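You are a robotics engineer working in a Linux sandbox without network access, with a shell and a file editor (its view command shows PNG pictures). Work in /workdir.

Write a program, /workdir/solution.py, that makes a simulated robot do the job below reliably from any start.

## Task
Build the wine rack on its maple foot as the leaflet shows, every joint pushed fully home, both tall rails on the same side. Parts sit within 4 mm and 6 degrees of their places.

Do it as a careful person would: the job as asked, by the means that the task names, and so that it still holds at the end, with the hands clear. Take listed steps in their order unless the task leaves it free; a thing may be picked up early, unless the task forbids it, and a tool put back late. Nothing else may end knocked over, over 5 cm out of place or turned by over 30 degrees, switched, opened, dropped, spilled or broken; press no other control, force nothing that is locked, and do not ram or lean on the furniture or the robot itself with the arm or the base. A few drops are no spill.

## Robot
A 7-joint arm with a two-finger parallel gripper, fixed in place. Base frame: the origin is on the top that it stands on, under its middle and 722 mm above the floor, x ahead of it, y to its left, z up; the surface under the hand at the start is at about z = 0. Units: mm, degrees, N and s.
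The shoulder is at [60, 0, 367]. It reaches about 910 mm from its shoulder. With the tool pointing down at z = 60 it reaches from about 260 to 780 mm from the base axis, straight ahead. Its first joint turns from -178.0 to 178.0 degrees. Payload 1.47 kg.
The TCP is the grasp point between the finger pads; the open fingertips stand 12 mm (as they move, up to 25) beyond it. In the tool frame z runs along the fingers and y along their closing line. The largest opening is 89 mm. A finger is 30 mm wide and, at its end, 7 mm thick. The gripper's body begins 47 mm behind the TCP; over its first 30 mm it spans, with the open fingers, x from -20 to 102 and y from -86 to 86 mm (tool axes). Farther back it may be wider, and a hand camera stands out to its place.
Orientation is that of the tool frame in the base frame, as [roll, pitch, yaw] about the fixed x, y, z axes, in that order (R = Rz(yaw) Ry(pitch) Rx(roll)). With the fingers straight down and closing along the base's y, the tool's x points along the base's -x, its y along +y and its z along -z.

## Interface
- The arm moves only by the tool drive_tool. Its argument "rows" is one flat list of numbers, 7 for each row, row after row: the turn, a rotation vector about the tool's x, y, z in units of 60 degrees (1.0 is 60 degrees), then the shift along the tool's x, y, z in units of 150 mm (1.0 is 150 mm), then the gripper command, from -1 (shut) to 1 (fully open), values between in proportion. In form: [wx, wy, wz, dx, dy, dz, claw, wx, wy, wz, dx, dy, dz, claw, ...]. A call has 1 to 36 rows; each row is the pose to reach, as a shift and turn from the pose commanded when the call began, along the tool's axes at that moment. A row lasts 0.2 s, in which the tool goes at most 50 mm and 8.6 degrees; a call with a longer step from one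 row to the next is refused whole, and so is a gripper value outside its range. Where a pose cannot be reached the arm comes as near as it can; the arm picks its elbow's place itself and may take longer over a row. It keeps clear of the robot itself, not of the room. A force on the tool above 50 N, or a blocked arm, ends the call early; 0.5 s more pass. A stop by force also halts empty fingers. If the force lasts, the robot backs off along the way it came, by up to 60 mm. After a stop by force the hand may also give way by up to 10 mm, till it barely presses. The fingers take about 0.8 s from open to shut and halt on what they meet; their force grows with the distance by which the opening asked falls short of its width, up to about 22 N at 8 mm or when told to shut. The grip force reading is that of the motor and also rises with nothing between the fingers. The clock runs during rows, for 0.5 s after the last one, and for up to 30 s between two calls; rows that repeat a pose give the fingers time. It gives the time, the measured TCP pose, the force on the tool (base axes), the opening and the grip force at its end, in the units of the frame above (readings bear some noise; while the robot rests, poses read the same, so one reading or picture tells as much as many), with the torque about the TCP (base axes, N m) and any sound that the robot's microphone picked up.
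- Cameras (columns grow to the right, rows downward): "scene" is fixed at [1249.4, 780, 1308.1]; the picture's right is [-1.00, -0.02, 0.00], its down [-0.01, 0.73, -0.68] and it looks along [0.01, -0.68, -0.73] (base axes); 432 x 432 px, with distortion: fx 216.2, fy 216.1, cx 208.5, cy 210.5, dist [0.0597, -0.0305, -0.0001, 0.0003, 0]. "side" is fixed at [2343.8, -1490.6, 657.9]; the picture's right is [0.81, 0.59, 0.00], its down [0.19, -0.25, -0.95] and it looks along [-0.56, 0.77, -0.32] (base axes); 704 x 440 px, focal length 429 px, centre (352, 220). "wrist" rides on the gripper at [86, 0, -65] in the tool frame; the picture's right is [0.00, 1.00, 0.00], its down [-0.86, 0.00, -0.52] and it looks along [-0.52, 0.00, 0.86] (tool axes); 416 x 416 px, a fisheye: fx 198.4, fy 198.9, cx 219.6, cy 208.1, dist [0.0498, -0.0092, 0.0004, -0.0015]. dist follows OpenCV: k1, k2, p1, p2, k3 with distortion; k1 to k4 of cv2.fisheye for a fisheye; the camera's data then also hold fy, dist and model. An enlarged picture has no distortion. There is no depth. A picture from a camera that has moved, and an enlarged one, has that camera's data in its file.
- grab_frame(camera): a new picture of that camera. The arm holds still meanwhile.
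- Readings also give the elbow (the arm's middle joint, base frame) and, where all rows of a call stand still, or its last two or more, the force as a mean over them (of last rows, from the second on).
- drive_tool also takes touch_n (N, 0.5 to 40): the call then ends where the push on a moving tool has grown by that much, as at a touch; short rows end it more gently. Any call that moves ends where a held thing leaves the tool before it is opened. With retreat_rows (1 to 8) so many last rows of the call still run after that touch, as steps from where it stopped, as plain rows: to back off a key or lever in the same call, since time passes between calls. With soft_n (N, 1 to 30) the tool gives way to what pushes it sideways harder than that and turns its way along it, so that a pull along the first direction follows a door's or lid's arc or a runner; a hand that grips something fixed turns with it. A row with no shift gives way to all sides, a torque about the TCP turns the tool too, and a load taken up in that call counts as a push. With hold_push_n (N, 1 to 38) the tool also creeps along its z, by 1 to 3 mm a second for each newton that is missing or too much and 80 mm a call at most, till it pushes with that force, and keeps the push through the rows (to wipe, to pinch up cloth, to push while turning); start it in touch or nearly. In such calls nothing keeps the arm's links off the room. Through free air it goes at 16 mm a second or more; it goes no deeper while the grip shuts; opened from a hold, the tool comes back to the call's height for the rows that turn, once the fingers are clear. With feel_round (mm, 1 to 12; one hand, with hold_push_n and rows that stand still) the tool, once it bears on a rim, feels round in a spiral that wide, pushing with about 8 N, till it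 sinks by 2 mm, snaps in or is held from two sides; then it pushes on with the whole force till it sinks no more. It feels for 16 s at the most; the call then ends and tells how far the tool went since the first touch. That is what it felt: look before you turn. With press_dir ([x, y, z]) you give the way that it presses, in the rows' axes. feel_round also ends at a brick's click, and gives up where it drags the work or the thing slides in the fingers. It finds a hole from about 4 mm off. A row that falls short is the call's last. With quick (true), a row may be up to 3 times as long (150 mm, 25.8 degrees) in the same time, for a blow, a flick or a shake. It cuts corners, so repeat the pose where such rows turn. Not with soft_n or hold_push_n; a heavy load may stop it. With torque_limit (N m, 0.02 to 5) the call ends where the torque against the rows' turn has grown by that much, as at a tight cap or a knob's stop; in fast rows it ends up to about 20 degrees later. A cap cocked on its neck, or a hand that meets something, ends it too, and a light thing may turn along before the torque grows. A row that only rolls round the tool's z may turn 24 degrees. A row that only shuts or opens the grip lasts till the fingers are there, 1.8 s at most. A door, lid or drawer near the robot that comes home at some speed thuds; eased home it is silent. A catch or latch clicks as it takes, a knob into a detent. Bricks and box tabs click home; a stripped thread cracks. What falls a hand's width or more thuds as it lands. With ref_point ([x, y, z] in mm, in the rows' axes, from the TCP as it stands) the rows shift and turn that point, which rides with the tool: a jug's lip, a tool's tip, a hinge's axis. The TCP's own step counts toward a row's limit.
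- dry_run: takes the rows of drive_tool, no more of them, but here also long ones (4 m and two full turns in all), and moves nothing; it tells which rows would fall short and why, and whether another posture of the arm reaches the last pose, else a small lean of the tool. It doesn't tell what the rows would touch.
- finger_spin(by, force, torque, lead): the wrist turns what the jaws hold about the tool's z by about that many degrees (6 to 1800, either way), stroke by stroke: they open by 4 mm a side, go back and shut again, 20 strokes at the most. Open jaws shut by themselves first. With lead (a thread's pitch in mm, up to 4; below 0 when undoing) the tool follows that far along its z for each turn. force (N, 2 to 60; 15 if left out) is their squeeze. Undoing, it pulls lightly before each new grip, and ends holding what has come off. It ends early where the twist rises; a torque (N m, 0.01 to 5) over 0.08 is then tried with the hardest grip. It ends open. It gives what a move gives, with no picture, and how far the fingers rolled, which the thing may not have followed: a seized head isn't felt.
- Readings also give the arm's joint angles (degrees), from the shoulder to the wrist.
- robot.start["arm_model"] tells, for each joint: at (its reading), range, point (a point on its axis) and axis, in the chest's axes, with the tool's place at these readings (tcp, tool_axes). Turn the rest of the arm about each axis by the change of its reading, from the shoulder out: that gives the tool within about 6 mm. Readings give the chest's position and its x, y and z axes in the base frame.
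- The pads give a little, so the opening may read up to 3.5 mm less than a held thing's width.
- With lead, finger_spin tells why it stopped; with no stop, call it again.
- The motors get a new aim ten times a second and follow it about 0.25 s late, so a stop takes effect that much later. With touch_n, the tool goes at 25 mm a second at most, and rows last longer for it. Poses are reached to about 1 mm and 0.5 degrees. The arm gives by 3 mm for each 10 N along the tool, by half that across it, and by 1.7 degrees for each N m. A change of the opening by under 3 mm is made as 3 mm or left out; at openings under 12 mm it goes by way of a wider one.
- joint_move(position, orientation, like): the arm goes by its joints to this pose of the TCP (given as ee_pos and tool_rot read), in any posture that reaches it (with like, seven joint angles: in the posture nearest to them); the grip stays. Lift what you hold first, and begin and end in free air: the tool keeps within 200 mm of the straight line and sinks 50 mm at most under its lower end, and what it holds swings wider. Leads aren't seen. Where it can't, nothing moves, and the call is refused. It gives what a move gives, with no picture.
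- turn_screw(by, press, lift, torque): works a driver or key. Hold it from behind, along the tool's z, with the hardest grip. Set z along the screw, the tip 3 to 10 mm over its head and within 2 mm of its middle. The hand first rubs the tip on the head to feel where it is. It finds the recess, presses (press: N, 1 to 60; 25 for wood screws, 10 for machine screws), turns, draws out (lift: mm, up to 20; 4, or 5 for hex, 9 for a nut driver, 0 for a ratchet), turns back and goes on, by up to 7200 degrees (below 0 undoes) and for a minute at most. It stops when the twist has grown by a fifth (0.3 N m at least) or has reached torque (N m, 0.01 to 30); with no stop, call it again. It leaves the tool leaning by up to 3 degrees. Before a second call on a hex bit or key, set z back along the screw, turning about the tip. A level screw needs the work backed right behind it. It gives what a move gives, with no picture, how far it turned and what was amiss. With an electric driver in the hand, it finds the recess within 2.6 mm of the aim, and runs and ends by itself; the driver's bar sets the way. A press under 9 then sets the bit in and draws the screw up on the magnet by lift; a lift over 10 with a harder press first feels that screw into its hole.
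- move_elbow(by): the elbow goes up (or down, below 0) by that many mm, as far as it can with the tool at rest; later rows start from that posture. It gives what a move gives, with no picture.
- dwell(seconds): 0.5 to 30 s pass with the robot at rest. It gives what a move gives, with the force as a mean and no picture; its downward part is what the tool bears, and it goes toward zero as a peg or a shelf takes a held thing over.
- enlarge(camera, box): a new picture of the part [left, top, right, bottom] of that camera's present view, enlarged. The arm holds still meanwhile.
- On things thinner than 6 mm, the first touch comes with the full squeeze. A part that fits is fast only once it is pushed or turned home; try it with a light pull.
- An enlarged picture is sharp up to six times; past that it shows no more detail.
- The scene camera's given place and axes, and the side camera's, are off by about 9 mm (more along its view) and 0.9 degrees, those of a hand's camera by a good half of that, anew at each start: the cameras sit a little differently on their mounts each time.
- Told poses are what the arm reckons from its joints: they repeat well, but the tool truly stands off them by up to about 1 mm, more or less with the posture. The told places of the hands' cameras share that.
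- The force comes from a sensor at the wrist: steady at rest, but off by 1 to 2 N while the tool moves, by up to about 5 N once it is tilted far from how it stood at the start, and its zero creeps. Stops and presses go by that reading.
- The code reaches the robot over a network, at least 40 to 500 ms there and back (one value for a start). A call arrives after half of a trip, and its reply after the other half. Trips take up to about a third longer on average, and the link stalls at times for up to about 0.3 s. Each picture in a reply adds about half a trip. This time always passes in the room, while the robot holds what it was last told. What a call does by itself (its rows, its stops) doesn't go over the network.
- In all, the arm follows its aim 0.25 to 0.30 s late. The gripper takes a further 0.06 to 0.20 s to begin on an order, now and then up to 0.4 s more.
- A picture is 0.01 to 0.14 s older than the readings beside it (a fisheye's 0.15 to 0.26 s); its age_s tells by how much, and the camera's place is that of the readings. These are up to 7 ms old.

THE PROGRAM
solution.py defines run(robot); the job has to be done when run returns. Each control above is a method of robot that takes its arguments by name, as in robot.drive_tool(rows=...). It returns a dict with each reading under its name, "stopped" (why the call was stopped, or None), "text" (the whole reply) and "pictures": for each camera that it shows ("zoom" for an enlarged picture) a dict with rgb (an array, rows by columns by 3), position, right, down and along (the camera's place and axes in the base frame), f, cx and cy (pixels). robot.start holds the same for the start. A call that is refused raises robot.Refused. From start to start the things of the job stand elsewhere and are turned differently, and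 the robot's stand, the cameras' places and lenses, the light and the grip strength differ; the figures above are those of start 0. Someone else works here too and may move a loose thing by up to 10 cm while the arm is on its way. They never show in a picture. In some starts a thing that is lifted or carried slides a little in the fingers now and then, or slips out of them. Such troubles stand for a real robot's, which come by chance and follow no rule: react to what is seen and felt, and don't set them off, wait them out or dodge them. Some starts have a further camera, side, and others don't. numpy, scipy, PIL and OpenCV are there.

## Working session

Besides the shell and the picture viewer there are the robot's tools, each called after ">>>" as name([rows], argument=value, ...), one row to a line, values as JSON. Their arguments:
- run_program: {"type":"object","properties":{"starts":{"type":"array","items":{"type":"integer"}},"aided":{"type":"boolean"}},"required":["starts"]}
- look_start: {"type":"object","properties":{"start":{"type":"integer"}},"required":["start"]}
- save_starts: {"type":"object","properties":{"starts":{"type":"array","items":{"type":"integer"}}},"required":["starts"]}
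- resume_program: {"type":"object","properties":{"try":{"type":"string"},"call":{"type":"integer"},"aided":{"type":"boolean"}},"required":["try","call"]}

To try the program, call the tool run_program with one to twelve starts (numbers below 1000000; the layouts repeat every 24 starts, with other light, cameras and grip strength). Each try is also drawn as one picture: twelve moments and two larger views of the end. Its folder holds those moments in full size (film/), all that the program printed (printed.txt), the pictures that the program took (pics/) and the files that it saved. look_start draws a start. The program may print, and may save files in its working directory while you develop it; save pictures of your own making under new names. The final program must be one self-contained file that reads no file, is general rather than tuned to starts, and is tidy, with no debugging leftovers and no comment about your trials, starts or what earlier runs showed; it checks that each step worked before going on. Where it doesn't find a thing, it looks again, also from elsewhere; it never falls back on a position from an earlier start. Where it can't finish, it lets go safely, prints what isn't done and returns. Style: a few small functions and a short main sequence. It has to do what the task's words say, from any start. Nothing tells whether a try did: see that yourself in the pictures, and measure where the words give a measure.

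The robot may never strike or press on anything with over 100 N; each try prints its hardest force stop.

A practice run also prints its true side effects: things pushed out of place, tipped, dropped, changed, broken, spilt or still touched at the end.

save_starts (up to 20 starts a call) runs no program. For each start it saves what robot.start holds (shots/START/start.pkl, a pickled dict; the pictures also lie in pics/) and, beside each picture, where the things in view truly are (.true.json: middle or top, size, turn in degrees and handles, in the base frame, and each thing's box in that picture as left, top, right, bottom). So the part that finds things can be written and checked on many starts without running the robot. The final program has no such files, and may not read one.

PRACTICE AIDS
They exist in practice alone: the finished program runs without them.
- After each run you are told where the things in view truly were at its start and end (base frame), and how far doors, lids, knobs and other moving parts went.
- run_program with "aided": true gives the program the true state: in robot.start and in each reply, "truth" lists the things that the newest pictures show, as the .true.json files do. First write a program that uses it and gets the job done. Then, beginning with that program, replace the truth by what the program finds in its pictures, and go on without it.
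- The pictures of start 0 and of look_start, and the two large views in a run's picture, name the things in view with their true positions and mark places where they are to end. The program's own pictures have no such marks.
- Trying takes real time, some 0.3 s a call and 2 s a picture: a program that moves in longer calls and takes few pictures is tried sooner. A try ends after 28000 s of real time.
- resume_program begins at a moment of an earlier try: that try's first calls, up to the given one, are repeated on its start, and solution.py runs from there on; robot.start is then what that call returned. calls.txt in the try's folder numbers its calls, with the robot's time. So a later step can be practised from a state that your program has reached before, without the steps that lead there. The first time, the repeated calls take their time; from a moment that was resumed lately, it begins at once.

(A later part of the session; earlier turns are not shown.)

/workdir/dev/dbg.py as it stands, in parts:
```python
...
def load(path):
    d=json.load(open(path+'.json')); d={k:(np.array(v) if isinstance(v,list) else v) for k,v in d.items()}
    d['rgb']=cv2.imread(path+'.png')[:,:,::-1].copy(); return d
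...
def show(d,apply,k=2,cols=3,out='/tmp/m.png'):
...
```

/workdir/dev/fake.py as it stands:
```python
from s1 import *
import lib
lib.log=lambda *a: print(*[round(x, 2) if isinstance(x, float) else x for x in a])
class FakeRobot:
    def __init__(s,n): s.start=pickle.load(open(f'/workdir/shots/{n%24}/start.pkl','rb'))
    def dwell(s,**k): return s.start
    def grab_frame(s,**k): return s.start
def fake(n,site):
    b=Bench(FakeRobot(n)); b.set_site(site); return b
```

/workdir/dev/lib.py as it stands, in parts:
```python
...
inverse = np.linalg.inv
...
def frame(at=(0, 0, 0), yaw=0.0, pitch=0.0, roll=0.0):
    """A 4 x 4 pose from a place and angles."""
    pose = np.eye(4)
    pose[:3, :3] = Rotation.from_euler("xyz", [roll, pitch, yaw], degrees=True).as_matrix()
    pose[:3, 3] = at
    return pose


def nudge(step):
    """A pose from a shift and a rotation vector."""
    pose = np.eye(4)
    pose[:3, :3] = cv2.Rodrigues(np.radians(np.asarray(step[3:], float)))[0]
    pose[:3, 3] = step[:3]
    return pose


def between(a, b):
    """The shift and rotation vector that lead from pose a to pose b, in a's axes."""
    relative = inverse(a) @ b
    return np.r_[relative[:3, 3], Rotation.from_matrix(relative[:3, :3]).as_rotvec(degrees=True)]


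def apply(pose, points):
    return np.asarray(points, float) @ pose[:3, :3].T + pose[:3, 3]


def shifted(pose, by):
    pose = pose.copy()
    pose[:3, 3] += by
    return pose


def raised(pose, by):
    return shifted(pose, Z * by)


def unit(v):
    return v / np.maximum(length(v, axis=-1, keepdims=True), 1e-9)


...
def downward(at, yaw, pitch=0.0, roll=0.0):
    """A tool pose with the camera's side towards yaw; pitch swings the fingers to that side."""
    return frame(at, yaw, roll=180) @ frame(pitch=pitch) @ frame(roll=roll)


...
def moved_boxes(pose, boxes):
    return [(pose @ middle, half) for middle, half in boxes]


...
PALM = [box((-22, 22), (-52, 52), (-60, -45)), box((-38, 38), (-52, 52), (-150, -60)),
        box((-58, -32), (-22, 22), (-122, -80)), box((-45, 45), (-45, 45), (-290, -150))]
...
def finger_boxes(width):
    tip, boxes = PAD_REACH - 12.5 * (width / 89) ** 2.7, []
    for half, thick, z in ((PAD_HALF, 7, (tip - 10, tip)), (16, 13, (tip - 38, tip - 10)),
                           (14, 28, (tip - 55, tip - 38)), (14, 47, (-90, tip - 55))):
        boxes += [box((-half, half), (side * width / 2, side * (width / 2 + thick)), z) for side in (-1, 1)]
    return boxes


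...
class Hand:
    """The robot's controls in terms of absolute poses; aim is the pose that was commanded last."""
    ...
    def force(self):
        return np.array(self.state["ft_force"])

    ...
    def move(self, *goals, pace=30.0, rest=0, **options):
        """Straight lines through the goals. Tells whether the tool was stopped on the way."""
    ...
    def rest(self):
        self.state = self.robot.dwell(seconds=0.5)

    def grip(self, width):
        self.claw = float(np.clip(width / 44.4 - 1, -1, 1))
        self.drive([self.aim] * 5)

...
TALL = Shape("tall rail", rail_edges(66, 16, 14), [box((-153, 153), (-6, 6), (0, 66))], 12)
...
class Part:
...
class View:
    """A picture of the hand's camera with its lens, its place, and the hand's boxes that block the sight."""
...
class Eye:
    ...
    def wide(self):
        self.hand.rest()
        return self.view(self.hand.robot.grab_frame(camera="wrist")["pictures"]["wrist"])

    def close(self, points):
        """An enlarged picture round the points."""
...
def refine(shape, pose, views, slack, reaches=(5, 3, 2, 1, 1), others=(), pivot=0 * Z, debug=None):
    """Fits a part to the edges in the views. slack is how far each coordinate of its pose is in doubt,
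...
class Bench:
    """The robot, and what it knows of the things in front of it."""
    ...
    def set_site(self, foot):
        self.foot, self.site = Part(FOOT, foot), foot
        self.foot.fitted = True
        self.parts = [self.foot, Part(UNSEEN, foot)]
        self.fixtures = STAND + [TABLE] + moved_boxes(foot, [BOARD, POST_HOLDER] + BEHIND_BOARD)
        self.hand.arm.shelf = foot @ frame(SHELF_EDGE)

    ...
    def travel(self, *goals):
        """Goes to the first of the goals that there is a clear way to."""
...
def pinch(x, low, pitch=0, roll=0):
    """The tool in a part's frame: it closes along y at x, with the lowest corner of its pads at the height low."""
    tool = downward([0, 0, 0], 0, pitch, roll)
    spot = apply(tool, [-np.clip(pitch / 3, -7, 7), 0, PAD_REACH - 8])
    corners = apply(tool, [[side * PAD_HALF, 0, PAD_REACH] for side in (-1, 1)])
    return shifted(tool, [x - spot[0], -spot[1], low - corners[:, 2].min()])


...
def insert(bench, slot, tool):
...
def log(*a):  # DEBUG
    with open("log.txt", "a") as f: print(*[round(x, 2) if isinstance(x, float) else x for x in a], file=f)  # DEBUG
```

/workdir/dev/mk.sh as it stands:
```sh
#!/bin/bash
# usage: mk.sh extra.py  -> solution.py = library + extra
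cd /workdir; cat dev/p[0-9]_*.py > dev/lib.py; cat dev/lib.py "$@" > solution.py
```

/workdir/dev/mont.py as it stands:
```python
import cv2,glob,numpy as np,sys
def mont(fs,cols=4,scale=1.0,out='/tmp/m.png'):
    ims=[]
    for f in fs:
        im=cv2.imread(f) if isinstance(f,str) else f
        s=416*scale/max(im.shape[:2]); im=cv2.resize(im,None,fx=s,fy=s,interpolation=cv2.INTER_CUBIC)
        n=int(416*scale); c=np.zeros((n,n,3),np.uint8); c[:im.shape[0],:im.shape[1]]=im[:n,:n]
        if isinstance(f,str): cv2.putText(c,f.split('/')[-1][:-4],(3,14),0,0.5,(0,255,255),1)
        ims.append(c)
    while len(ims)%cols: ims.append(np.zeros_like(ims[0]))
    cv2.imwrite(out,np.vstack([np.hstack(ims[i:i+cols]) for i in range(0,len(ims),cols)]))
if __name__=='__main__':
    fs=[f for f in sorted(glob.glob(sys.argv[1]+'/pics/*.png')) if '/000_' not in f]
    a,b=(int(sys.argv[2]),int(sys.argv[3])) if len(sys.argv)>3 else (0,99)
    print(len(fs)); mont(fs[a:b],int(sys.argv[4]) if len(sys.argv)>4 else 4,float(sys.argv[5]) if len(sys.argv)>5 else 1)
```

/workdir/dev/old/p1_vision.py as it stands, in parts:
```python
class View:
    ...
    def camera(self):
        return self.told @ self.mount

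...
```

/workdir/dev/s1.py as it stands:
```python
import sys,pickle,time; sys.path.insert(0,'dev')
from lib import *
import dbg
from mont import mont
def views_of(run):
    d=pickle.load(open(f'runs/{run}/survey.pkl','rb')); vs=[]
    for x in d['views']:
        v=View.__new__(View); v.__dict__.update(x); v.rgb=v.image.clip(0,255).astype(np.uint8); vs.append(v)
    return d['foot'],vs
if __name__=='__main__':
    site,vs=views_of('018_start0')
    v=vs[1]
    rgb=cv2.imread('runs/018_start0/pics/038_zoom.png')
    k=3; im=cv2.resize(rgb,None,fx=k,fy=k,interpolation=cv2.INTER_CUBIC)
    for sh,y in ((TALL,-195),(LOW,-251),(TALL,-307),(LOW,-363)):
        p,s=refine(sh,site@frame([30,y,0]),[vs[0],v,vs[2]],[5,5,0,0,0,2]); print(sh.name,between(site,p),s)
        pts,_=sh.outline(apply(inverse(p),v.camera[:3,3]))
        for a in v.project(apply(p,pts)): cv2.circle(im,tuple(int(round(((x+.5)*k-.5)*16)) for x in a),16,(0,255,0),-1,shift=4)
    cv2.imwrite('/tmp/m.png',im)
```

>>> run_program(starts=[3])

```text
start 3: the program ran to its end; ended at 111 s after 74 calls; force stops 0; side effects: wr neck0 is still touched; picture: runs/020_start3/film.png
truly, at the start (base frame, mm): tall notched rail middle [679.0, -148.0, 45.0], turned -135.0 degrees; low scalloped rail middle [718.0, -188.0, 35.0], turned -135.0 degrees; notched maple runner middle [588.0, 147.0, 25.0], turned -145.0 degrees; tall notched rail middle [758.0, -228.0, 45.0], turned -135.0 degrees; low scalloped rail middle [798.0, -267.0, 35.0], turned -135.0 degrees; notched maple runner middle [366.0, 164.0, 25.0], turned 135.0 degrees; turned walnut post middle [355.0, 324.0, 89.0], turned 135.0 degrees; red finial middle [474.0, 184.0, 27.0], turned 138.0 degrees; turned walnut post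 middle [305.0, 274.0, 89.0], turned 135.0 degrees; red finial middle [376.0, 369.0, 27.0], turned 160.0 degrees; turned walnut post middle [256.0, 225.0, 89.0], turned 135.0 degrees; red finial middle [269.0, 53.0, 27.0], turned 178.0 degrees; turned walnut post middle [206.0, 175.0, 89.0], turned 135.0 degrees; red finial middle [259.0, 155.0, 27.0], turned -8.0 degrees; maple rack foot middle [520.0, -32.0, 25.0], turned 135.0 degrees; wine rack parts board middle [541.0, -11.0, 15.0], turned 135.0 degrees
truly, at the end (base frame, mm): tall notched rail middle [561.0, 11.0, 53.0], turned 135.0 degrees; low scalloped rail middle [718.0, -188.0, 35.0], turned -135.0 degrees; notched maple runner middle [588.0, 147.0, 25.0], turned -145.0 degrees; tall notched rail middle [758.0, -228.0, 45.0], turned -135.0 degrees; low scalloped rail middle [798.0, -267.0, 35.0], turned -135.0 degrees; notched maple runner middle [366.0, 164.0, 25.0], turned 135.0 degrees; turned walnut post middle [355.0, 324.0, 89.0], turned 135.0 degrees; red finial middle [474.0, 184.0, 27.0], turned 138.0 degrees; turned walnut post middle [305.0, 274.0, 89.0], turned 135.0 degrees; turned walnut post middle [256.0, 225.0, 89.0], turned 135.0 degrees; red finial middle [269.0, 53.0, 27.0], turned 178.0 degrees; turned walnut post middle [206.0, 175.0, 89.0], turned 135.0 degrees; wine rack parts board middle [541.0, -11.0, 15.0], turned 135.0 degrees; maple rack foot middle [519.0, -32.0, 25.0], turned 135.0 degrees; wine rack leaflet middle [284.0, -229.0, 133.0], turned 136.0 degrees
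Not done: a tall rail does not go in time: 110.8
ee_pos: [560.2, 12.3, 74.3]
tool_rot: [-180.0, -0.2, -44.8]
ft_force: [0.1, 0.6, -2.5]
moment: [-0.2, -0.1, -0.07]
grip_width: 12.0
finger_force: 27.6
joint angles: [3.3, 31.5, -1.7, 121.2
```

```bash
cd /workdir; grep -v '^seen\|^sighting' runs/020_start3/log.txt | cut -c1-260; python3 dev/mont.py runs/020_start3 21 40 4 1.0
```

```text
foot 0 [519.56 -27.05  10.72] 0.66 0.99
unfold [ 165.   -38.1  -65.5  127.1  -35.7   74.3 -136. ] [ 162.9  -35.6  -64.7  127.4  -33.3   72.7 -138. ]
unfold [ 165.   -38.1  -65.5  112.1  -35.7   89.3 -136. ] [ 162.9  -35.4  -65.3  112.3  -33.3   87.6 -137.9]
unfold [ 165.      0.   -119.66  103.      0.     77.   -136.  ] [ 153.6   -0.3 -108.2  102.8   -0.1   77.1 -136. ]
unfold [ 45.34  12.     0.   103.     0.    65.     0.  ] [ 44.2  12.1   1.3 102.9  -0.2  65.    0.4]
mount [-3.76  1.64 -0.08  0.09 -0.17  0.18] foot [520.15 -31.88  12.  ] 45.07 worst 0.27
===== tall rail [ 679.65 -148.06   45.  ] [  0.    0.  -54.5   0.    0.    0. ] 28 28 64.0
inspect tall rail [-1.13  0.    0.    0.    0.   -0.09] 0.95
at grip [-0.14 -0.07  0.2   0.2  -0.2   0.03] [-0.1  0.2  0.5]
gripped 12.0 27.6 [-0.2  0.5  0.2]
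lifted 12.0 [ 0.   0.3 -0.8] None
in hand [ 2.5  -0.05  0.82  0.07  0.17  0.1 ] 0.94
support foot [-0.15 -0.25  0.13  0.14  0.01 -0.04] 0.98
correction [-2.51 -0.11  1.11 -0.07  0.17  0.04]
above [-0.83  0.33  0.69  0.07 -0.07 -0.17] [ 0.3  0.4 -0.6]
down (0, 0) 8.81 [-0.09  0.06 -8.81 -0.03  0.03 -0.17] [ 0.6  0.6 -2.7] [-0.13, -0.02, -0.01] stopped in row 2: the force on the tool changed by as much as was asked; the commanded pose now lies on the row's line, as far along as the tool got
above [ 0.16  0.06 -1.71  0.17 -0.17  0.33] [ 0.2  0.2 -3.8]
down (1, 0) 8.61 [ 0.18 -0.08 -8.61 -0.23 -0.17  0.33] [ 0.2  0.5 -2.2] [-0.14, -0.01, 0.05] stopped in row 2: the force on the tool changed by as much as was asked; the commanded pose now lies on the row's line, as far along as the tool got
above [-0.04 -0.44 -0.41  0.27  0.23 -0.17] [ 0.5  0.7 -3.6]
down (-1, 0) 8.71 [-0.65 -0.5  -8.72 -0.03  0.23 -0.17] [-0.3  0.6 -2.3] [-0.13, -0.05, -0.06] stopped in row 2: the force on the tool changed by as much as was asked; the commanded pose now lies on the row's line, as far along as the tool got
above [ 0.17  0.77 -0.11  0.57 -0.27 -0.07] [ 0.   0.6 -3.9]
down (0, 1) 9.31 [ 0.55  0.85 -9.31 -0.03 -0.17 -0.07] [ 0.3  0.5 -3.2] [-0.18, -0.05, 0.01] stopped in row 2: the force on the tool changed by as much as was asked; the commanded pose now lies on the row's line, as far along as the tool got
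above [ 0.17 -0.1  -0.31  0.37 -0.07 -0.17] [ 0.4  0.  -3.7]
down (0, -1) 8.91 [-0.3  -0.44 -8.91  0.07  0.03 -0.17] [ 0.1  0.6 -2.5] [-0.2, -0.1, -0.07] stopped in row 2: the force on the tool changed by as much as was asked; the commanded pose now lies on the row's line, as far along as the tool got
27
```

View /tmp/m.png

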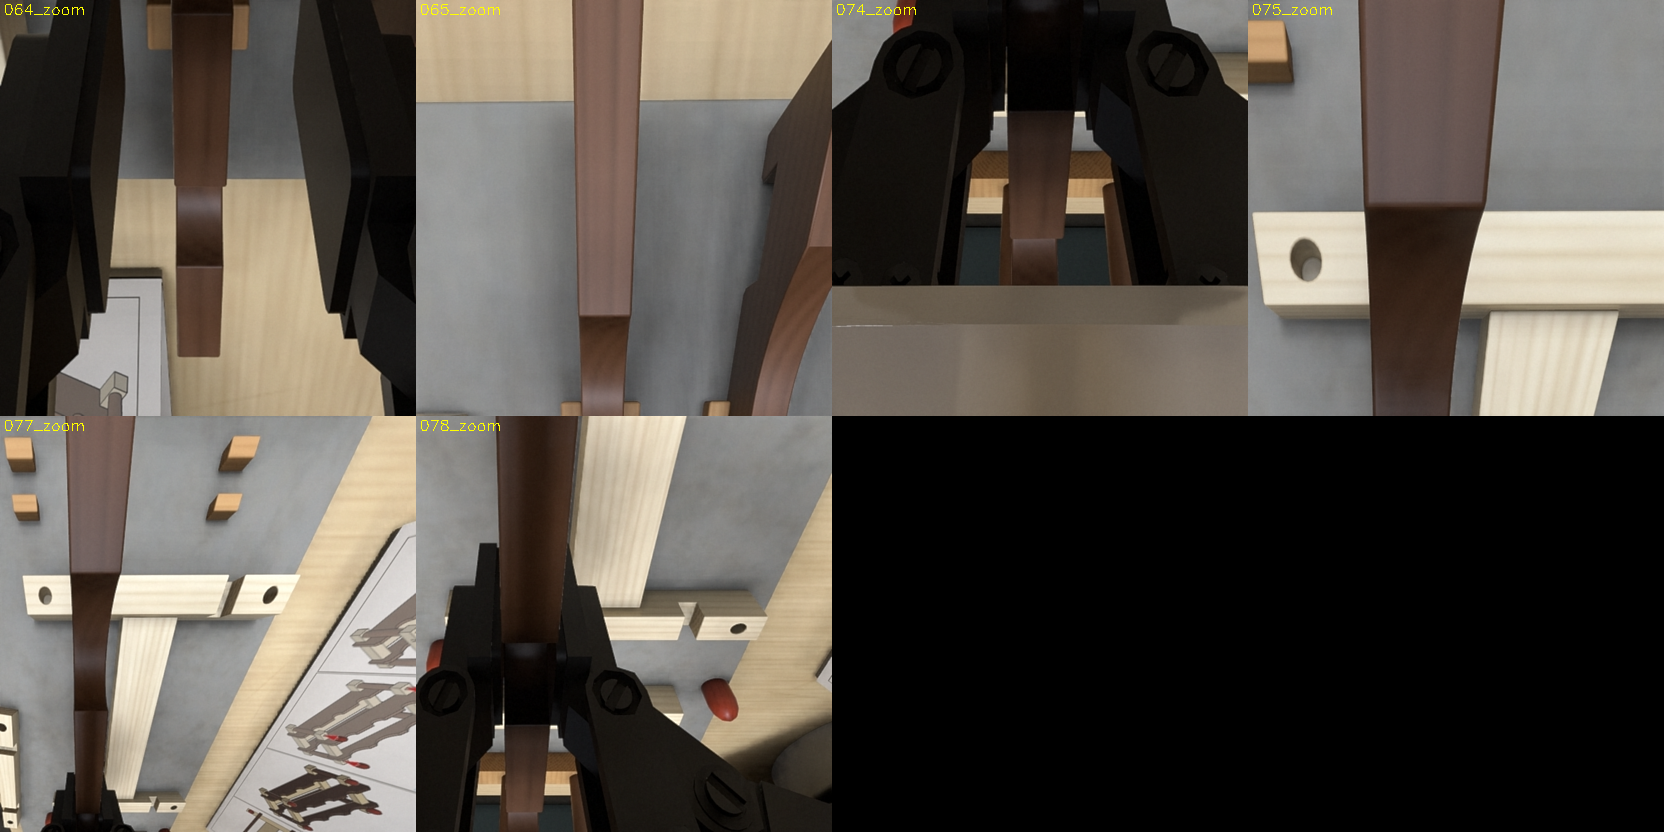

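```bash
cd /workdir; tail -22 runs/020_start3/calls.txt | tr '\n' ';'; ls runs/020_start3/film
```

```text
53 77.8 s enlarge;54 78.2 s enlarge;55 79.4 s drive_tool;56 82.0 s drive_tool;57 84.2 s drive_tool;58 86.2 s drive_tool;59 89.3 s joint_move;60 90.6 s dwell;61 90.8 s enlarge;62 91.2 s enlarge;63 91.6 s enlarge;64 92.0 s enlarge;65 94.0 s drive_tool;66 96.0 s drive_tool;67 97.6 s drive_tool;68 99.7 s drive_tool;69 101.4 s drive_tool;70 103.5 s drive_tool;71 105.1 s drive_tool;72 107.1 s drive_tool;73 108.7 s drive_tool;74 110.8 s drive_tool;00_0s.png
01_14s.png
02_20s.png
03_30s.png
04_41s.png
05_48s.png
06_60s.png
07_74s.png
08_86s.png
09_98s.png
10_103s.png
11_111s.png
```

View /workdir/runs/020_start3/film.png

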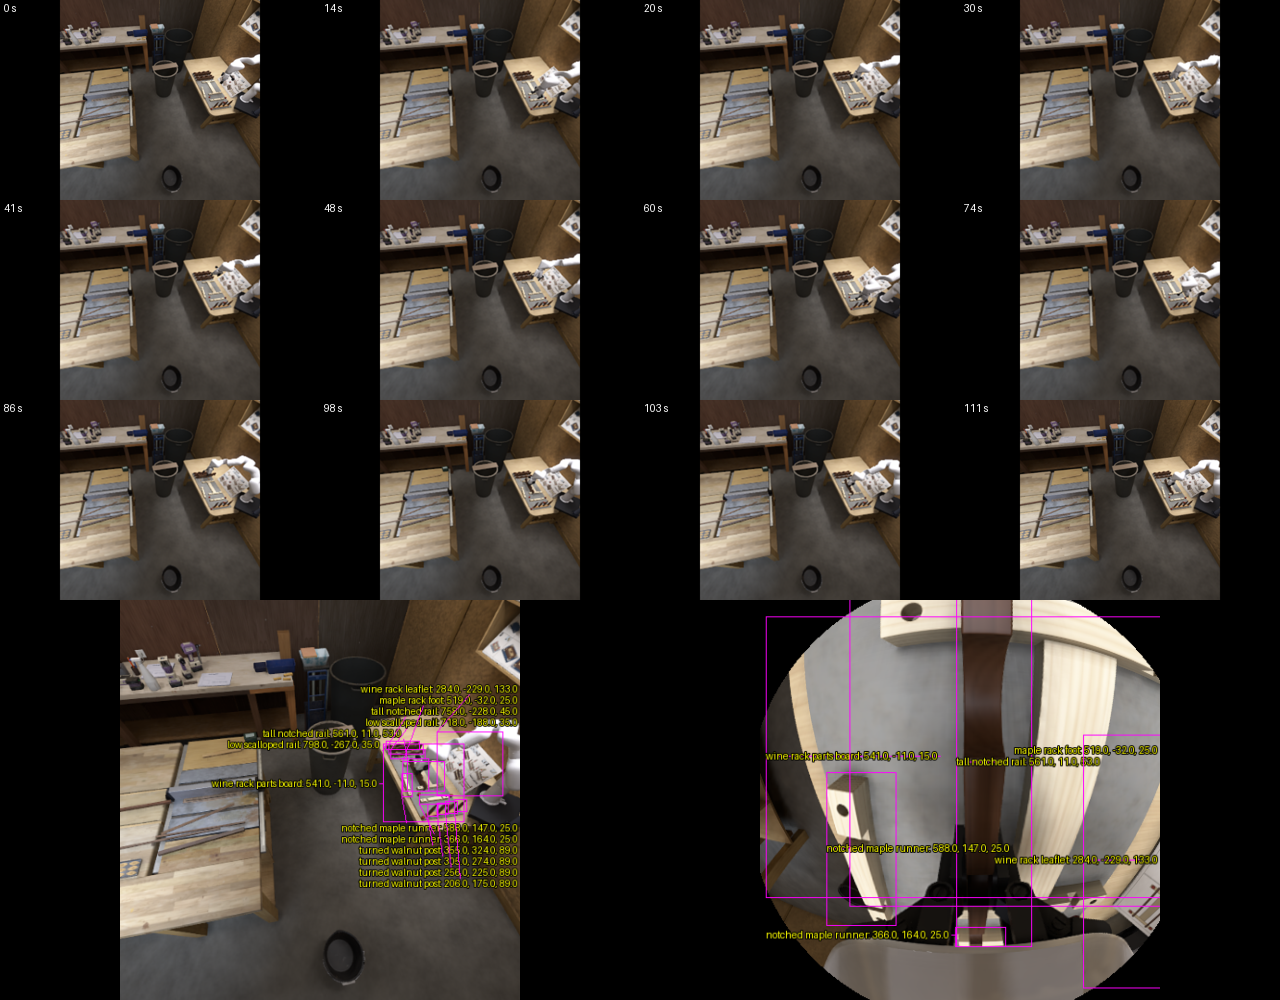

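```bash
cd /workdir; cat > dev/e7.py <<'E'
def run(robot):
    print([k for k in robot.start])
    s=robot.start
    for i in range(14):
        s=robot.drive_tool(rows=[0,0,0,0,0,2.5/150,-1]*3)
        log(np.array(s['ee_pos']),np.array(s['tool_rot']),np.array(s['ft_force']),np.array(s['moment']),s['stopped'],[l for l in s['text'].split('\n') if 'sound' in l or 'hear' in l or 'click' in l])
        if s['ft_force'][2]>34: break
    log(s['text'])
    s=robot.drive_tool(rows=[0,0,0,0,0,-12/150,-1]*3); log(np.array(s['ee_pos']),np.array(s['ft_force']))
E
dev/mk.sh dev/e7.py
```

```text
(no output)
```

>>> resume_program(try="020_start3", call=66)

```text
start 3: the program ran to its end; ended at 117 s after 15 calls; force stops 0; side effects: wr neck0 is still touched; picture: runs/021_start3/film.png
truly, at the start (base frame, mm): tall notched rail middle [679.0, -148.0, 45.0], turned -135.0 degrees; low scalloped rail middle [718.0, -188.0, 35.0], turned -135.0 degrees; notched maple runner middle [588.0, 147.0, 25.0], turned -145.0 degrees; tall notched rail middle [758.0, -228.0, 45.0], turned -135.0 degrees; low scalloped rail middle [798.0, -267.0, 35.0], turned -135.0 degrees; notched maple runner middle [366.0, 164.0, 25.0], turned 135.0 degrees; turned walnut post middle [355.0, 324.0, 89.0], turned 135.0 degrees; red finial middle [474.0, 184.0, 27.0], turned 138.0 degrees; turned walnut post middle [305.0, 274.0, 89.0], turned 135.0 degrees; red finial middle [376.0, 369.0, 27.0], turned 160.0 degrees; turned walnut post middle [256.0, 225.0, 89.0], turned 135.0 degrees; red finial middle [269.0, 53.0, 27.0], turned 178.0 degrees; turned walnut post middle [206.0, 175.0, 89.0], turned 135.0 degrees; red finial middle [259.0, 155.0, 27.0], turned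 -8.0 degrees; maple rack foot middle [520.0, -32.0, 25.0], turned 135.0 degrees; wine rack parts board middle [541.0, -11.0, 15.0], turned 135.0 degrees
truly, at the end (base frame, mm): tall notched rail middle [559.0, 13.0, 52.0], turned 135.0 degrees; low scalloped rail middle [719.0, -188.0, 35.0], turned -135.0 degrees; notched maple runner middle [588.0, 147.0, 25.0], turned -145.0 degrees; tall notched rail middle [758.0, -228.0, 45.0], turned -135.0 degrees; low scalloped rail middle [798.0, -267.0, 35.0], turned -135.0 degrees; notched maple runner middle [366.0, 164.0, 25.0], turned 135.0 degrees; turned walnut post middle [355.0, 324.0, 89.0], turned 135.0 degrees; turned walnut post middle [306.0, 274.0, 89.0], turned 135.0 degrees; turned walnut post middle [256.0, 225.0, 89.0], turned 135.0 degrees; turned walnut post middle [207.0, 175.0, 89.0], turned 135.0 degrees; wine rack parts board middle [541.0, -10.0, 15.0], turned 135.0 degrees; maple rack foot middle [517.0, -30.0, 25.0], turned 135.0 degrees; wine rack leaflet middle [284.0, -229.0, 133.0], turned 136.0 degrees
['stopped', 'text', 'time', 'ee_pos', 'tool_rot', 'ft_force', 'moment', 'grip_width', 'finger_force', 'joint angles', 'elbow', "joints allow a turn about the tool's z of", 'chest position', 'chest axes', 'stopped in row 2', 'pictures', 'arm_model']
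```

```bash
cd /workdir; cat $(ls -d runs/*/ | tail -1)log.txt
```

```text
[560.9  12.5  73.9] [-180.    -0.2  -44.9] [-0.5  0.5  2. ] [0.04 0.21 0.05] None []
[561.   12.6  73.8] [-180.    -0.1  -44.9] [-3.2  0.6  7.4] [-0.07  0.2   0.08] None []
[561.   12.6  73.6] [179.9  -0.2 -44.9] [-5.5  0.8 11.6] [-0.2   0.06 -0.03] None []
[561.2  12.5  73.5] [179.9  -0.1 -44.9] [-8.4  1.  18.4] [-0.21  0.23 -0.01] None []
[561.8  12.7  72.8] [179.9  -0.1 -44.9] [-9.8  0.6 21.5] [-0.15  0.2   0.  ] None []
[562.1  12.3  71. ] [-179.9   -0.2  -44.9] [-7.8  0.  21.7] [-0.09  0.27  0.  ] None []
[563.1  12.2  69.1] [-179.9   -0.3  -44.9] [-6.7 -0.2 20.9] [-0.08  0.27  0.01] None []
[563.5  12.   67.3] [-179.8   -0.4  -44.9] [-6.2 -0.4 22.2] [-0.09  0.23  0.01] None []
[564.   12.   64.3] [-179.7   -0.4  -44.9] [-5.7 -0.8 21.8] [-0.05  0.13  0.02] None []
[564.4  11.7  62.9] [-179.7   -0.5  -44.8] [-4.8 -0.5 22.7] [-0.1   0.18  0.03] None []
[565.1  11.6  60. ] [-179.6   -0.5  -44.8] [-4.5 -0.5 22.6] [-0.07  0.17  0.04] None []
[565.1  11.2  56.8] [-179.6   -0.5  -44.8] [-3.  -0.8 19.8] [-0.09  0.16  0.01] None []
[565.2  11.4  55.9] [-179.6   -0.5  -44.8] [-4.6 -0.7 22.9] [-0.08  0.21  0.04] None []
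[565.6  11.3  53.4] [-179.6   -0.6  -44.8] [-4.  -1.5 22.8] [-0.1   0.16  0.05] None []
time: 115.8
ee_pos: [565.6, 11.3, 53.4]
tool_rot: [-179.6, -0.6, -44.8]
ft_force: [-4.0, -1.5, 22.8]
mean force: [-4.23, -1.3, 22.87]
moment: [-0.1, 0.16, 0.05]
grip_width: 12.0
finger_force: 27.9
joint angles: [2.5, 35.1, -1.1, 119.8, 1.2, 24.4, 45.4]
elbow: [271.0, 7.8, 575.8]
joints allow a turn about the tool's z of: [170.0, -260.0]
chest position: [0.2, 0.2, 367.0]
chest axes: [[1.0, 0.0, 0.0004], [0.0, 1.0, 0.0], [-0.0004, 0.0, 1.0]]
[561.1  12.   53.3] [ 2.4 -0.4  3. ]
```

```bash
cd /workdir; cat > dev/e7.py <<'E'
def run(robot):
    b=Bench(robot); h=b.hand; h.claw=-1
    b.set_site(frame([520.15,-31.88,12],45.07)); b.parts=[b.foot]; b.eye.mount=nudge([-3.76,1.64,-0.08,0.09,-0.17,0.18])
    h.grip(30); h.move(raised(h.aim,90)); h.grip(89)
    rail=Part(TALL,b.site@frame([60,0,8],90)); b.parts.append(rail)
    for y in (-130,130):
        t=apply(b.site,[60,y,20])
        for yaw in (0,):
            pose=downward([0,0,0],45+yaw,-15); pose=shifted(pose,t-apply(pose,b.eye.place[:3,3]+200*unit(np.array([-0.5,0,1]))))
            b.travel(pose); h.rest(); v=b.eye.close(t+np.array([[25,25,25],[-25,-25,-20]])); w=b.eye.wide()
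            log(between(rail.pose,refine(TALL,rail.pose,[v,w],[3,1,5,1,3,1])[0]))
E
dev/mk.sh dev/e7.py
```

```text
(no output)
```

>>> resume_program(try="020_start3", call=66)

```text
start 3: the program ran to its end; ended at 116 s after 15 calls; force stops 0; side effects: none; picture: runs/022_start3/film.png
truly, at the start (base frame, mm): tall notched rail middle [679.0, -148.0, 45.0], turned -135.0 degrees; low scalloped rail middle [718.0, -188.0, 35.0], turned -135.0 degrees; notched maple runner middle [588.0, 147.0, 25.0], turned -145.0 degrees; tall notched rail middle [758.0, -228.0, 45.0], turned -135.0 degrees; low scalloped rail middle [798.0, -267.0, 35.0], turned -135.0 degrees; notched maple runner middle [366.0, 164.0, 25.0], turned 135.0 degrees; turned walnut post middle [355.0, 324.0, 89.0], turned 135.0 degrees; red finial middle [474.0, 184.0, 27.0], turned 138.0 degrees; turned walnut post middle [305.0, 274.0, 89.0], turned 135.0 degrees; red finial middle [376.0, 369.0, 27.0], turned 160.0 degrees; turned walnut post middle [256.0, 225.0, 89.0], turned 135.0 degrees; red finial middle [269.0, 53.0, 27.0], turned 178.0 degrees; turned walnut post middle [206.0, 175.0, 89.0], turned 135.0 degrees; red finial middle [259.0, 155.0, 27.0], turned -8.0 degrees; maple rack foot middle [520.0, -32.0, 25.0], turned 135.0 degrees; wine rack parts board middle [541.0, -11.0, 15.0], turned 135.0 degrees
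truly, at the end (base frame, mm): tall notched rail middle [562.0, 12.0, 53.0], turned 135.0 degrees; low scalloped rail middle [718.0, -188.0, 35.0], turned -135.0 degrees; notched maple runner middle [588.0, 147.0, 25.0], turned -145.0 degrees; tall notched rail middle [758.0, -228.0, 45.0], turned -135.0 degrees; low scalloped rail middle [798.0, -267.0, 35.0], turned -135.0 degrees; notched maple runner middle [366.0, 164.0, 25.0], turned 135.0 degrees; turned walnut post middle [355.0, 324.0, 89.0], turned 135.0 degrees; red finial middle [474.0, 184.0, 27.0], turned 138.0 degrees; turned walnut post middle [305.0, 274.0, 89.0], turned 135.0 degrees; red finial middle [376.0, 369.0, 27.0], turned 160.0 degrees; turned walnut post middle [256.0, 225.0, 89.0], turned 135.0 degrees; red finial middle [269.0, 53.0, 27.0], turned 178.0 degrees; turned walnut post middle [206.0, 175.0, 89.0], turned 135.0 degrees; red finial middle [259.0, 155.0, 27.0], turned -8.0 degrees; wine rack parts board middle [541.0, -11.0, 15.0], turned 135.0 degrees; maple rack foot middle [520.0, -32.0, 25.0], turned 135.0 degrees
```

```bash
cd /workdir; r=$(ls -d runs/*/ | tail -1); cat ${r}log.txt; ls ${r}pics | tail -12; python3 - <<E
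import sys,glob; sys.path.insert(0,'dev')
from mont import mont
mont(sorted(glob.glob('${r}pics/*.png'))[-4:],2,1.7)
E
```

```text
[-0.35  0.1  -0.3  -0.07  2.3   0.2 ]
[-0.76 -0.62 -0.24 -0.08  2.77  0.65]
084_wrist.json
084_wrist.png
092_zoom.json
092_zoom.png
094_wrist.json
094_wrist.png
098_zoom.json
098_zoom.png
100_wrist.json
100_wrist.png
```

View /tmp/m.png

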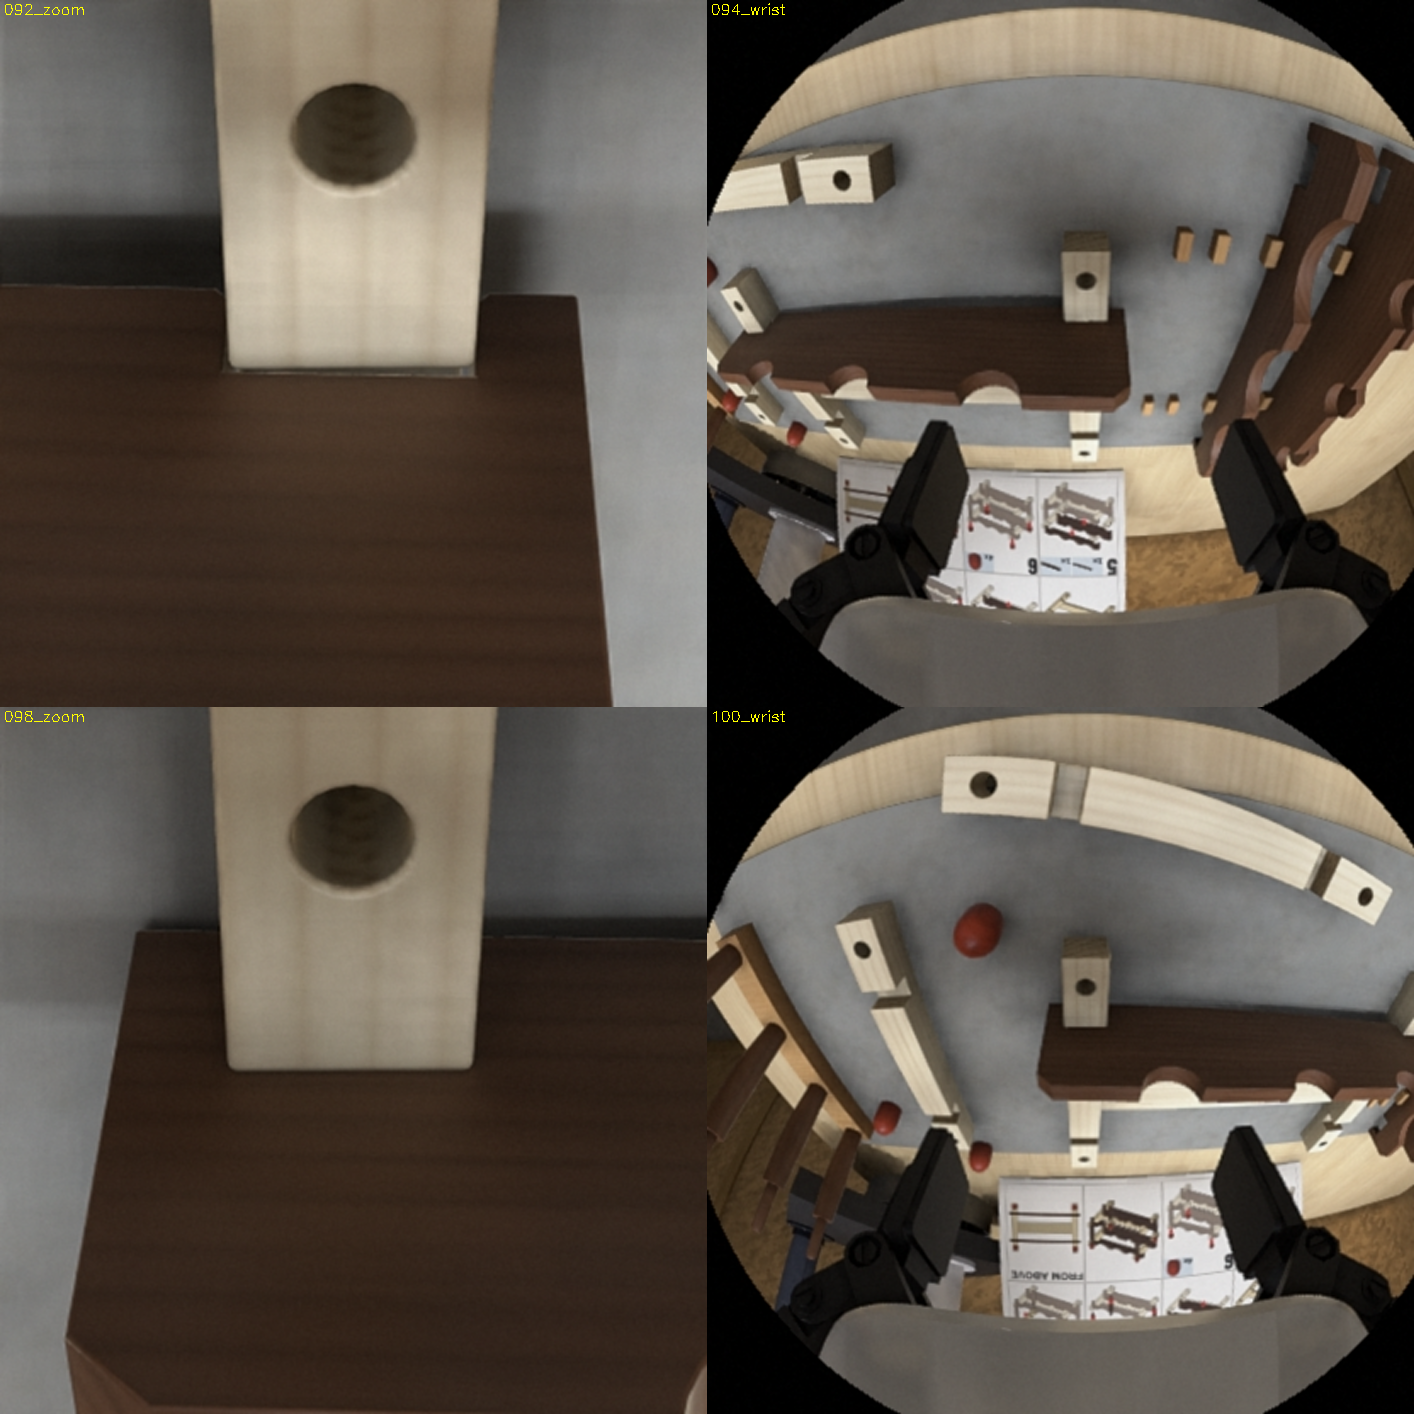

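```bash
cd /workdir; cat runs/020_start3/pics/075_zoom.json | tr -d ' \n' | cut -c1-700; echo; cat > dev/s6.py <<'E'
from fake import *
mount=nudge([-3.76,1.64,-0.08,0.09,-0.17,0.18])
def V(f):
    p=dbg.load(f); v=View(p,mount); v.rgb=p['rgb']; return v
vs=[V(f'runs/020_start3/pics/{n}_zoom') for n in ('074','075','077','078')]
b=fake(3,frame([520.15,-31.88,12],45.07))
tool=vs[0].camera@inverse(mount)@inverse(b.eye.place)
print(tool)
for v in vs: v.blockers=moved_boxes(tool,finger_boxes(12)+PALM[:2])
g=tool@inverse(pinch(0,30))
d={}
p,s=refine(TALL,g,vs,[2,.3,2,.2,2,.3],debug=d); print(between(g,p),s)
dbg.show(d,apply,2,2)
E
python3 dev/s6.py
```

```text
{"position":[624.7,-51.4,215.2],"right":[-0.7045,-0.7097,-0.0017],"down":[-0.6082,0.6024,0.5169],"along":[-0.3657,0.3653,-0.856],"f":370.7,"cx":140.1,"cy":629.6,"age_s":0.22}

[[  0.71  -0.7    0.   563.15]
 [ -0.7   -0.71   0.     8.12]
 [ -0.    -0.    -1.   151.51]
 [  0.     0.     0.     1.  ]]
[ 0.84  0.87  1.01 -0.4   0.06 -0.01] 0.9121338912133892
```

View /tmp/m.png

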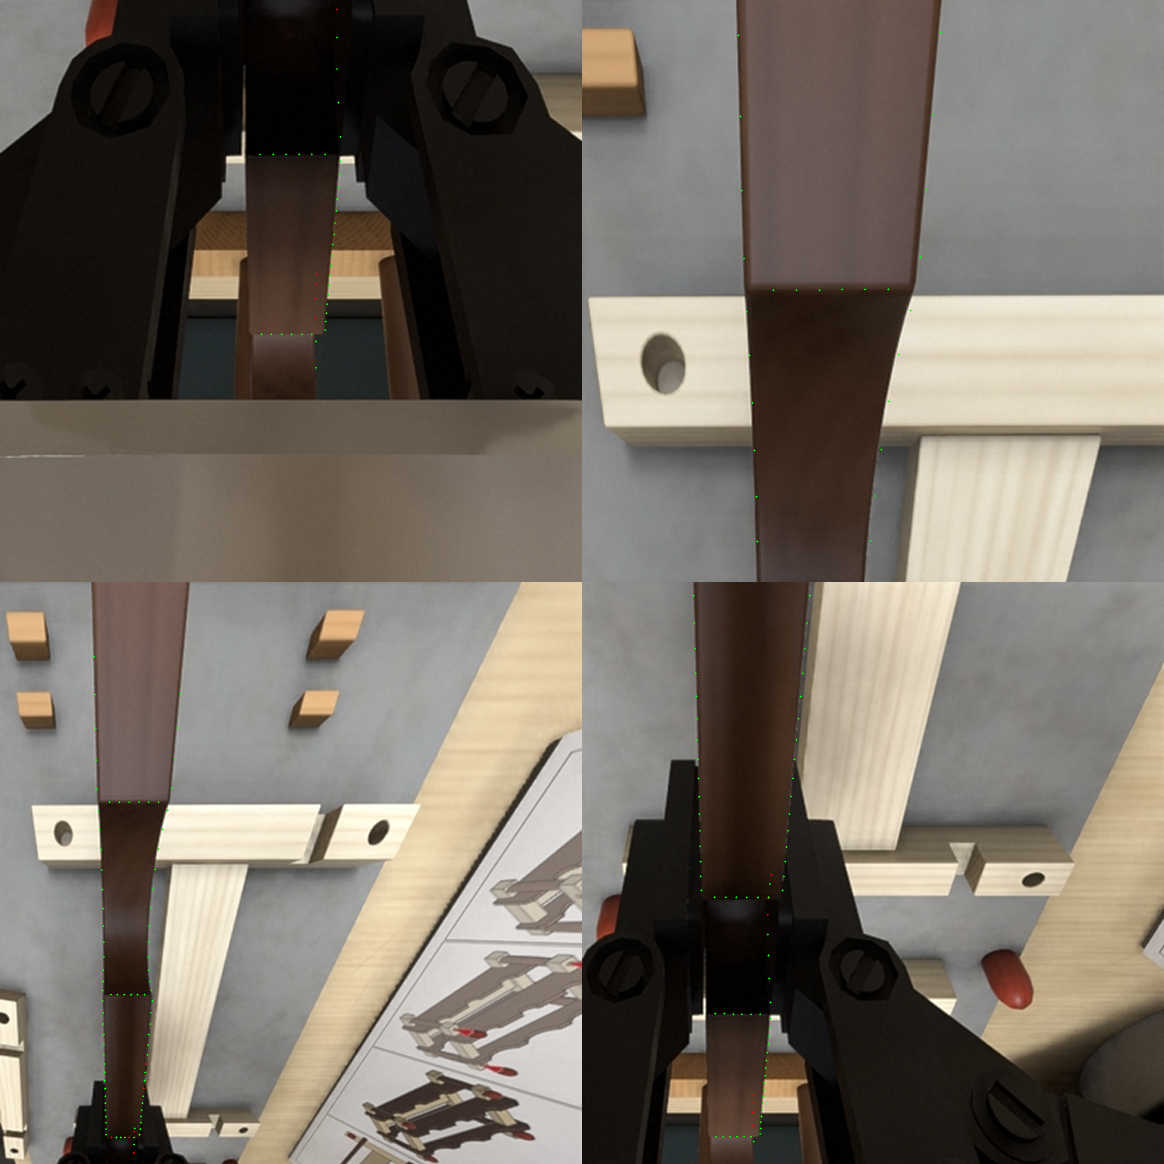

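```bash
cd /workdir; cat > dev/e7.py <<'E'
def run(robot):
    h=Hand(robot); h.claw=-1
    def cam(p): return between(h.pose,View(p).camera)
    log(h.pose[:3,3],h.state['tool_rot'])
    for i in range(2):
        h.rest(); log('rest',h.pose[:3,3],h.state['tool_rot'])
        r=robot.enlarge(camera='wrist',box=[100,100,300,300]); log(list(r),cam(r['pictures']['zoom']),r['pictures']['zoom']['position'])
        r=robot.grab_frame(camera='wrist'); log(cam(r['pictures']['wrist']),r['pictures']['wrist']['position'],r.get('ee_pos'))
    h.move(raised(h.aim,-30)); log(h.pose[:3,3],list(h.state['pictures']))
    r=robot.grab_frame(camera='wrist'); log(cam(r['pictures']['wrist']))
E
dev/mk.sh dev/e7.py; python3 - <<'E'
import sys; sys.path.insert(0,'/workdir/dev')
from fake import *
for s in (0,3,5): b=fake(s,np.eye(4)); print(between(np.eye(4),b.eye.place))
E
```

```text
[ 86.7   -1.05 -63.9  -24.52 -24.38  87.62]
[ 85.6   -1.35 -63.7  -24.47 -24.3   87.62]
[ 85.7   -0.7  -64.1  -24.44 -24.37  87.52]
```

>>> resume_program(try="020_start3", call=59)

```text
start 3: the program ran to its end; ended at 95 s after 8 calls; force stops 0; side effects: wr neck0 is still touched; picture: runs/023_start3/film.png
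truly, at the start (base frame, mm): tall notched rail middle [679.0, -148.0, 45.0], turned -135.0 degrees; low scalloped rail middle [718.0, -188.0, 35.0], turned -135.0 degrees; notched maple runner middle [588.0, 147.0, 25.0], turned -145.0 degrees; tall notched rail middle [758.0, -228.0, 45.0], turned -135.0 degrees; low scalloped rail middle [798.0, -267.0, 35.0], turned -135.0 degrees; notched maple runner middle [366.0, 164.0, 25.0], turned 135.0 degrees; turned walnut post middle [355.0, 324.0, 89.0], turned 135.0 degrees; red finial middle [474.0, 184.0, 27.0], turned 138.0 degrees; turned walnut post middle [305.0, 274.0, 89.0], turned 135.0 degrees; red finial middle [376.0, 369.0, 27.0], turned 160.0 degrees; turned walnut post middle [256.0, 225.0, 89.0], turned 135.0 degrees; red finial middle [269.0, 53.0, 27.0], turned 178.0 degrees; turned walnut post middle [206.0, 175.0, 89.0], turned 135.0 degrees; red finial middle [259.0, 155.0, 27.0], turned -8.0 degrees; maple rack foot middle [520.0, -32.0, 25.0], turned 135.0 degrees; wine rack parts board middle [541.0, -11.0, 15.0], turned 135.0 degrees
truly, at the end (base frame, mm): tall notched rail middle [563.0, 10.0, 100.0], turned 135.0 degrees; low scalloped rail middle [718.0, -188.0, 35.0], turned -135.0 degrees; notched maple runner middle [588.0, 147.0, 25.0], turned -145.0 degrees; tall notched rail middle [758.0, -228.0, 45.0], turned -135.0 degrees; low scalloped rail middle [798.0, -267.0, 35.0], turned -135.0 degrees; notched maple runner middle [366.0, 164.0, 25.0], turned 135.0 degrees; turned walnut post middle [355.0, 324.0, 89.0], turned 135.0 degrees; red finial middle [474.0, 184.0, 27.0], turned 138.0 degrees; turned walnut post middle [305.0, 274.0, 89.0], turned 135.0 degrees;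 turned walnut post middle [256.0, 225.0, 89.0], turned 135.0 degrees; red finial middle [269.0, 53.0, 27.0], turned 178.0 degrees; turned walnut post middle [206.0, 175.0, 89.0], turned 135.0 degrees; maple rack foot middle [520.0, -32.0, 25.0], turned 135.0 degrees; wine rack parts board middle [541.0, -11.0, 15.0], turned 135.0 degrees; wine rack leaflet middle [284.0, -229.0, 133.0], turned 136.0 degrees
```

```bash
cd /workdir; cat $(ls -d runs/*/ | tail -1)log.txt
```

```text
[562.8  10.5 151.6] [-180.0, -0.1, -44.9]
rest [562.7  10.5 151.4] [-180.0, -0.1, -44.8]
['stopped', 'text', '1.70 times; it has an f, cx and cy of its own', 'pictures'] [ 87.58   0.38 -63.55 -24.4  -24.54  87.53] [624.5 -51.4 215.1]
[ 87.58   0.38 -63.55 -24.4  -24.54  87.53] [624.5 -51.4 215.1] None
rest [562.7  10.5 151.4] [-180.0, -0.1, -44.8]
['stopped', 'text', '1.70 times; it has an f, cx and cy of its own', 'pictures'] [ 87.58   0.38 -63.55 -24.4  -24.54  87.53] [624.5 -51.4 215.1]
[ 87.58   0.38 -63.55 -24.4  -24.54  87.53] [624.5 -51.4 215.1] None
[562.9  10.7 121.5] []
[ 87.86   0.66 -63.15 -24.43 -24.56  87.52]
```

```bash
cd /workdir; cat > dev/e7.py <<'E'
def run(robot):
    b=Bench(robot); h=b.hand; h.claw=-1
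    b.set_site(frame([520.15,-31.88,12],45.07)); b.parts=[b.foot]; b.eye.mount=nudge([-3.76,1.64,-0.08,0.09,-0.17,0.18])
    h.grip(30); h.move(raised(h.aim,70)); h.grip(0)
    for y,top in ((-125,80),(125,68)):
        at=downward(apply(b.site,[60,y,top+24.5]),-45)
        h.move(raised(at,30)); h.move(raised(at,-20),touch_n=2); log('touch',y,between(at,h.pose),h.force)
        for i in range(14):
            h.move(raised(h.aim,-2),rest=2); log(between(at,h.pose)[:3],h.force,[l for l in h.state['text'].split('\n') if 'sound' in l or 'hear' in l or 'click' in l])
            if h.force[2]>32: break
        h.move(raised(at,30))
E
dev/mk.sh dev/e7.py
```

```text
(no output)
```

>>> resume_program(try="020_start3", call=66)

```text
start 3: the program ran to its end; ended at 144 s after 31 calls; force stops 0; side effects: none; picture: runs/024_start3/film.png
truly, at the start (base frame, mm): tall notched rail middle [679.0, -148.0, 45.0], turned -135.0 degrees; low scalloped rail middle [718.0, -188.0, 35.0], turned -135.0 degrees; notched maple runner middle [588.0, 147.0, 25.0], turned -145.0 degrees; tall notched rail middle [758.0, -228.0, 45.0], turned -135.0 degrees; low scalloped rail middle [798.0, -267.0, 35.0], turned -135.0 degrees; notched maple runner middle [366.0, 164.0, 25.0], turned 135.0 degrees; turned walnut post middle [355.0, 324.0, 89.0], turned 135.0 degrees; red finial middle [474.0, 184.0, 27.0], turned 138.0 degrees; turned walnut post middle [305.0, 274.0, 89.0], turned 135.0 degrees; red finial middle [376.0, 369.0, 27.0], turned 160.0 degrees; turned walnut post middle [256.0, 225.0, 89.0], turned 135.0 degrees; red finial middle [269.0, 53.0, 27.0], turned 178.0 degrees; turned walnut post middle [206.0, 175.0, 89.0], turned 135.0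 degrees; red finial middle [259.0, 155.0, 27.0], turned -8.0 degrees; maple rack foot middle [520.0, -32.0, 25.0], turned 135.0 degrees; wine rack parts board middle [541.0, -11.0, 15.0], turned 135.0 degrees
truly, at the end (base frame, mm): tall notched rail middle [563.0, 12.0, 52.0], turned 135.0 degrees; low scalloped rail middle [719.0, -188.0, 35.0], turned -135.0 degrees; notched maple runner middle [589.0, 147.0, 25.0], turned -145.0 degrees; tall notched rail middle [758.0, -228.0, 45.0], turned -135.0 degrees; low scalloped rail middle [798.0, -267.0, 35.0], turned -135.0 degrees; notched maple runner middle [366.0, 164.0, 25.0], turned 135.0 degrees; turned walnut post middle [355.0, 324.0, 89.0], turned 135.0 degrees; red finial middle [474.0, 184.0, 27.0], turned 138.0 degrees; turned walnut post middle [306.0, 274.0, 89.0], turned 135.0 degrees; red finial middle [376.0, 369.0, 27.0], turned 160.0 degrees; turned walnut post middle [256.0, 225.0, 89.0], turned 135.0 degrees; red finial middle [270.0, 53.0, 27.0], turned 178.0 degrees; turned walnut post middle [207.0, 175.0, 89.0], turned 135.0 degrees; red finial middle [260.0, 155.0, 27.0], turned -8.0 degrees; wine rack parts board middle [541.0, -11.0, 15.0], turned 135.0 degrees; maple rack foot middle [521.0, -31.0, 25.0], turned 135.0 degrees
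```

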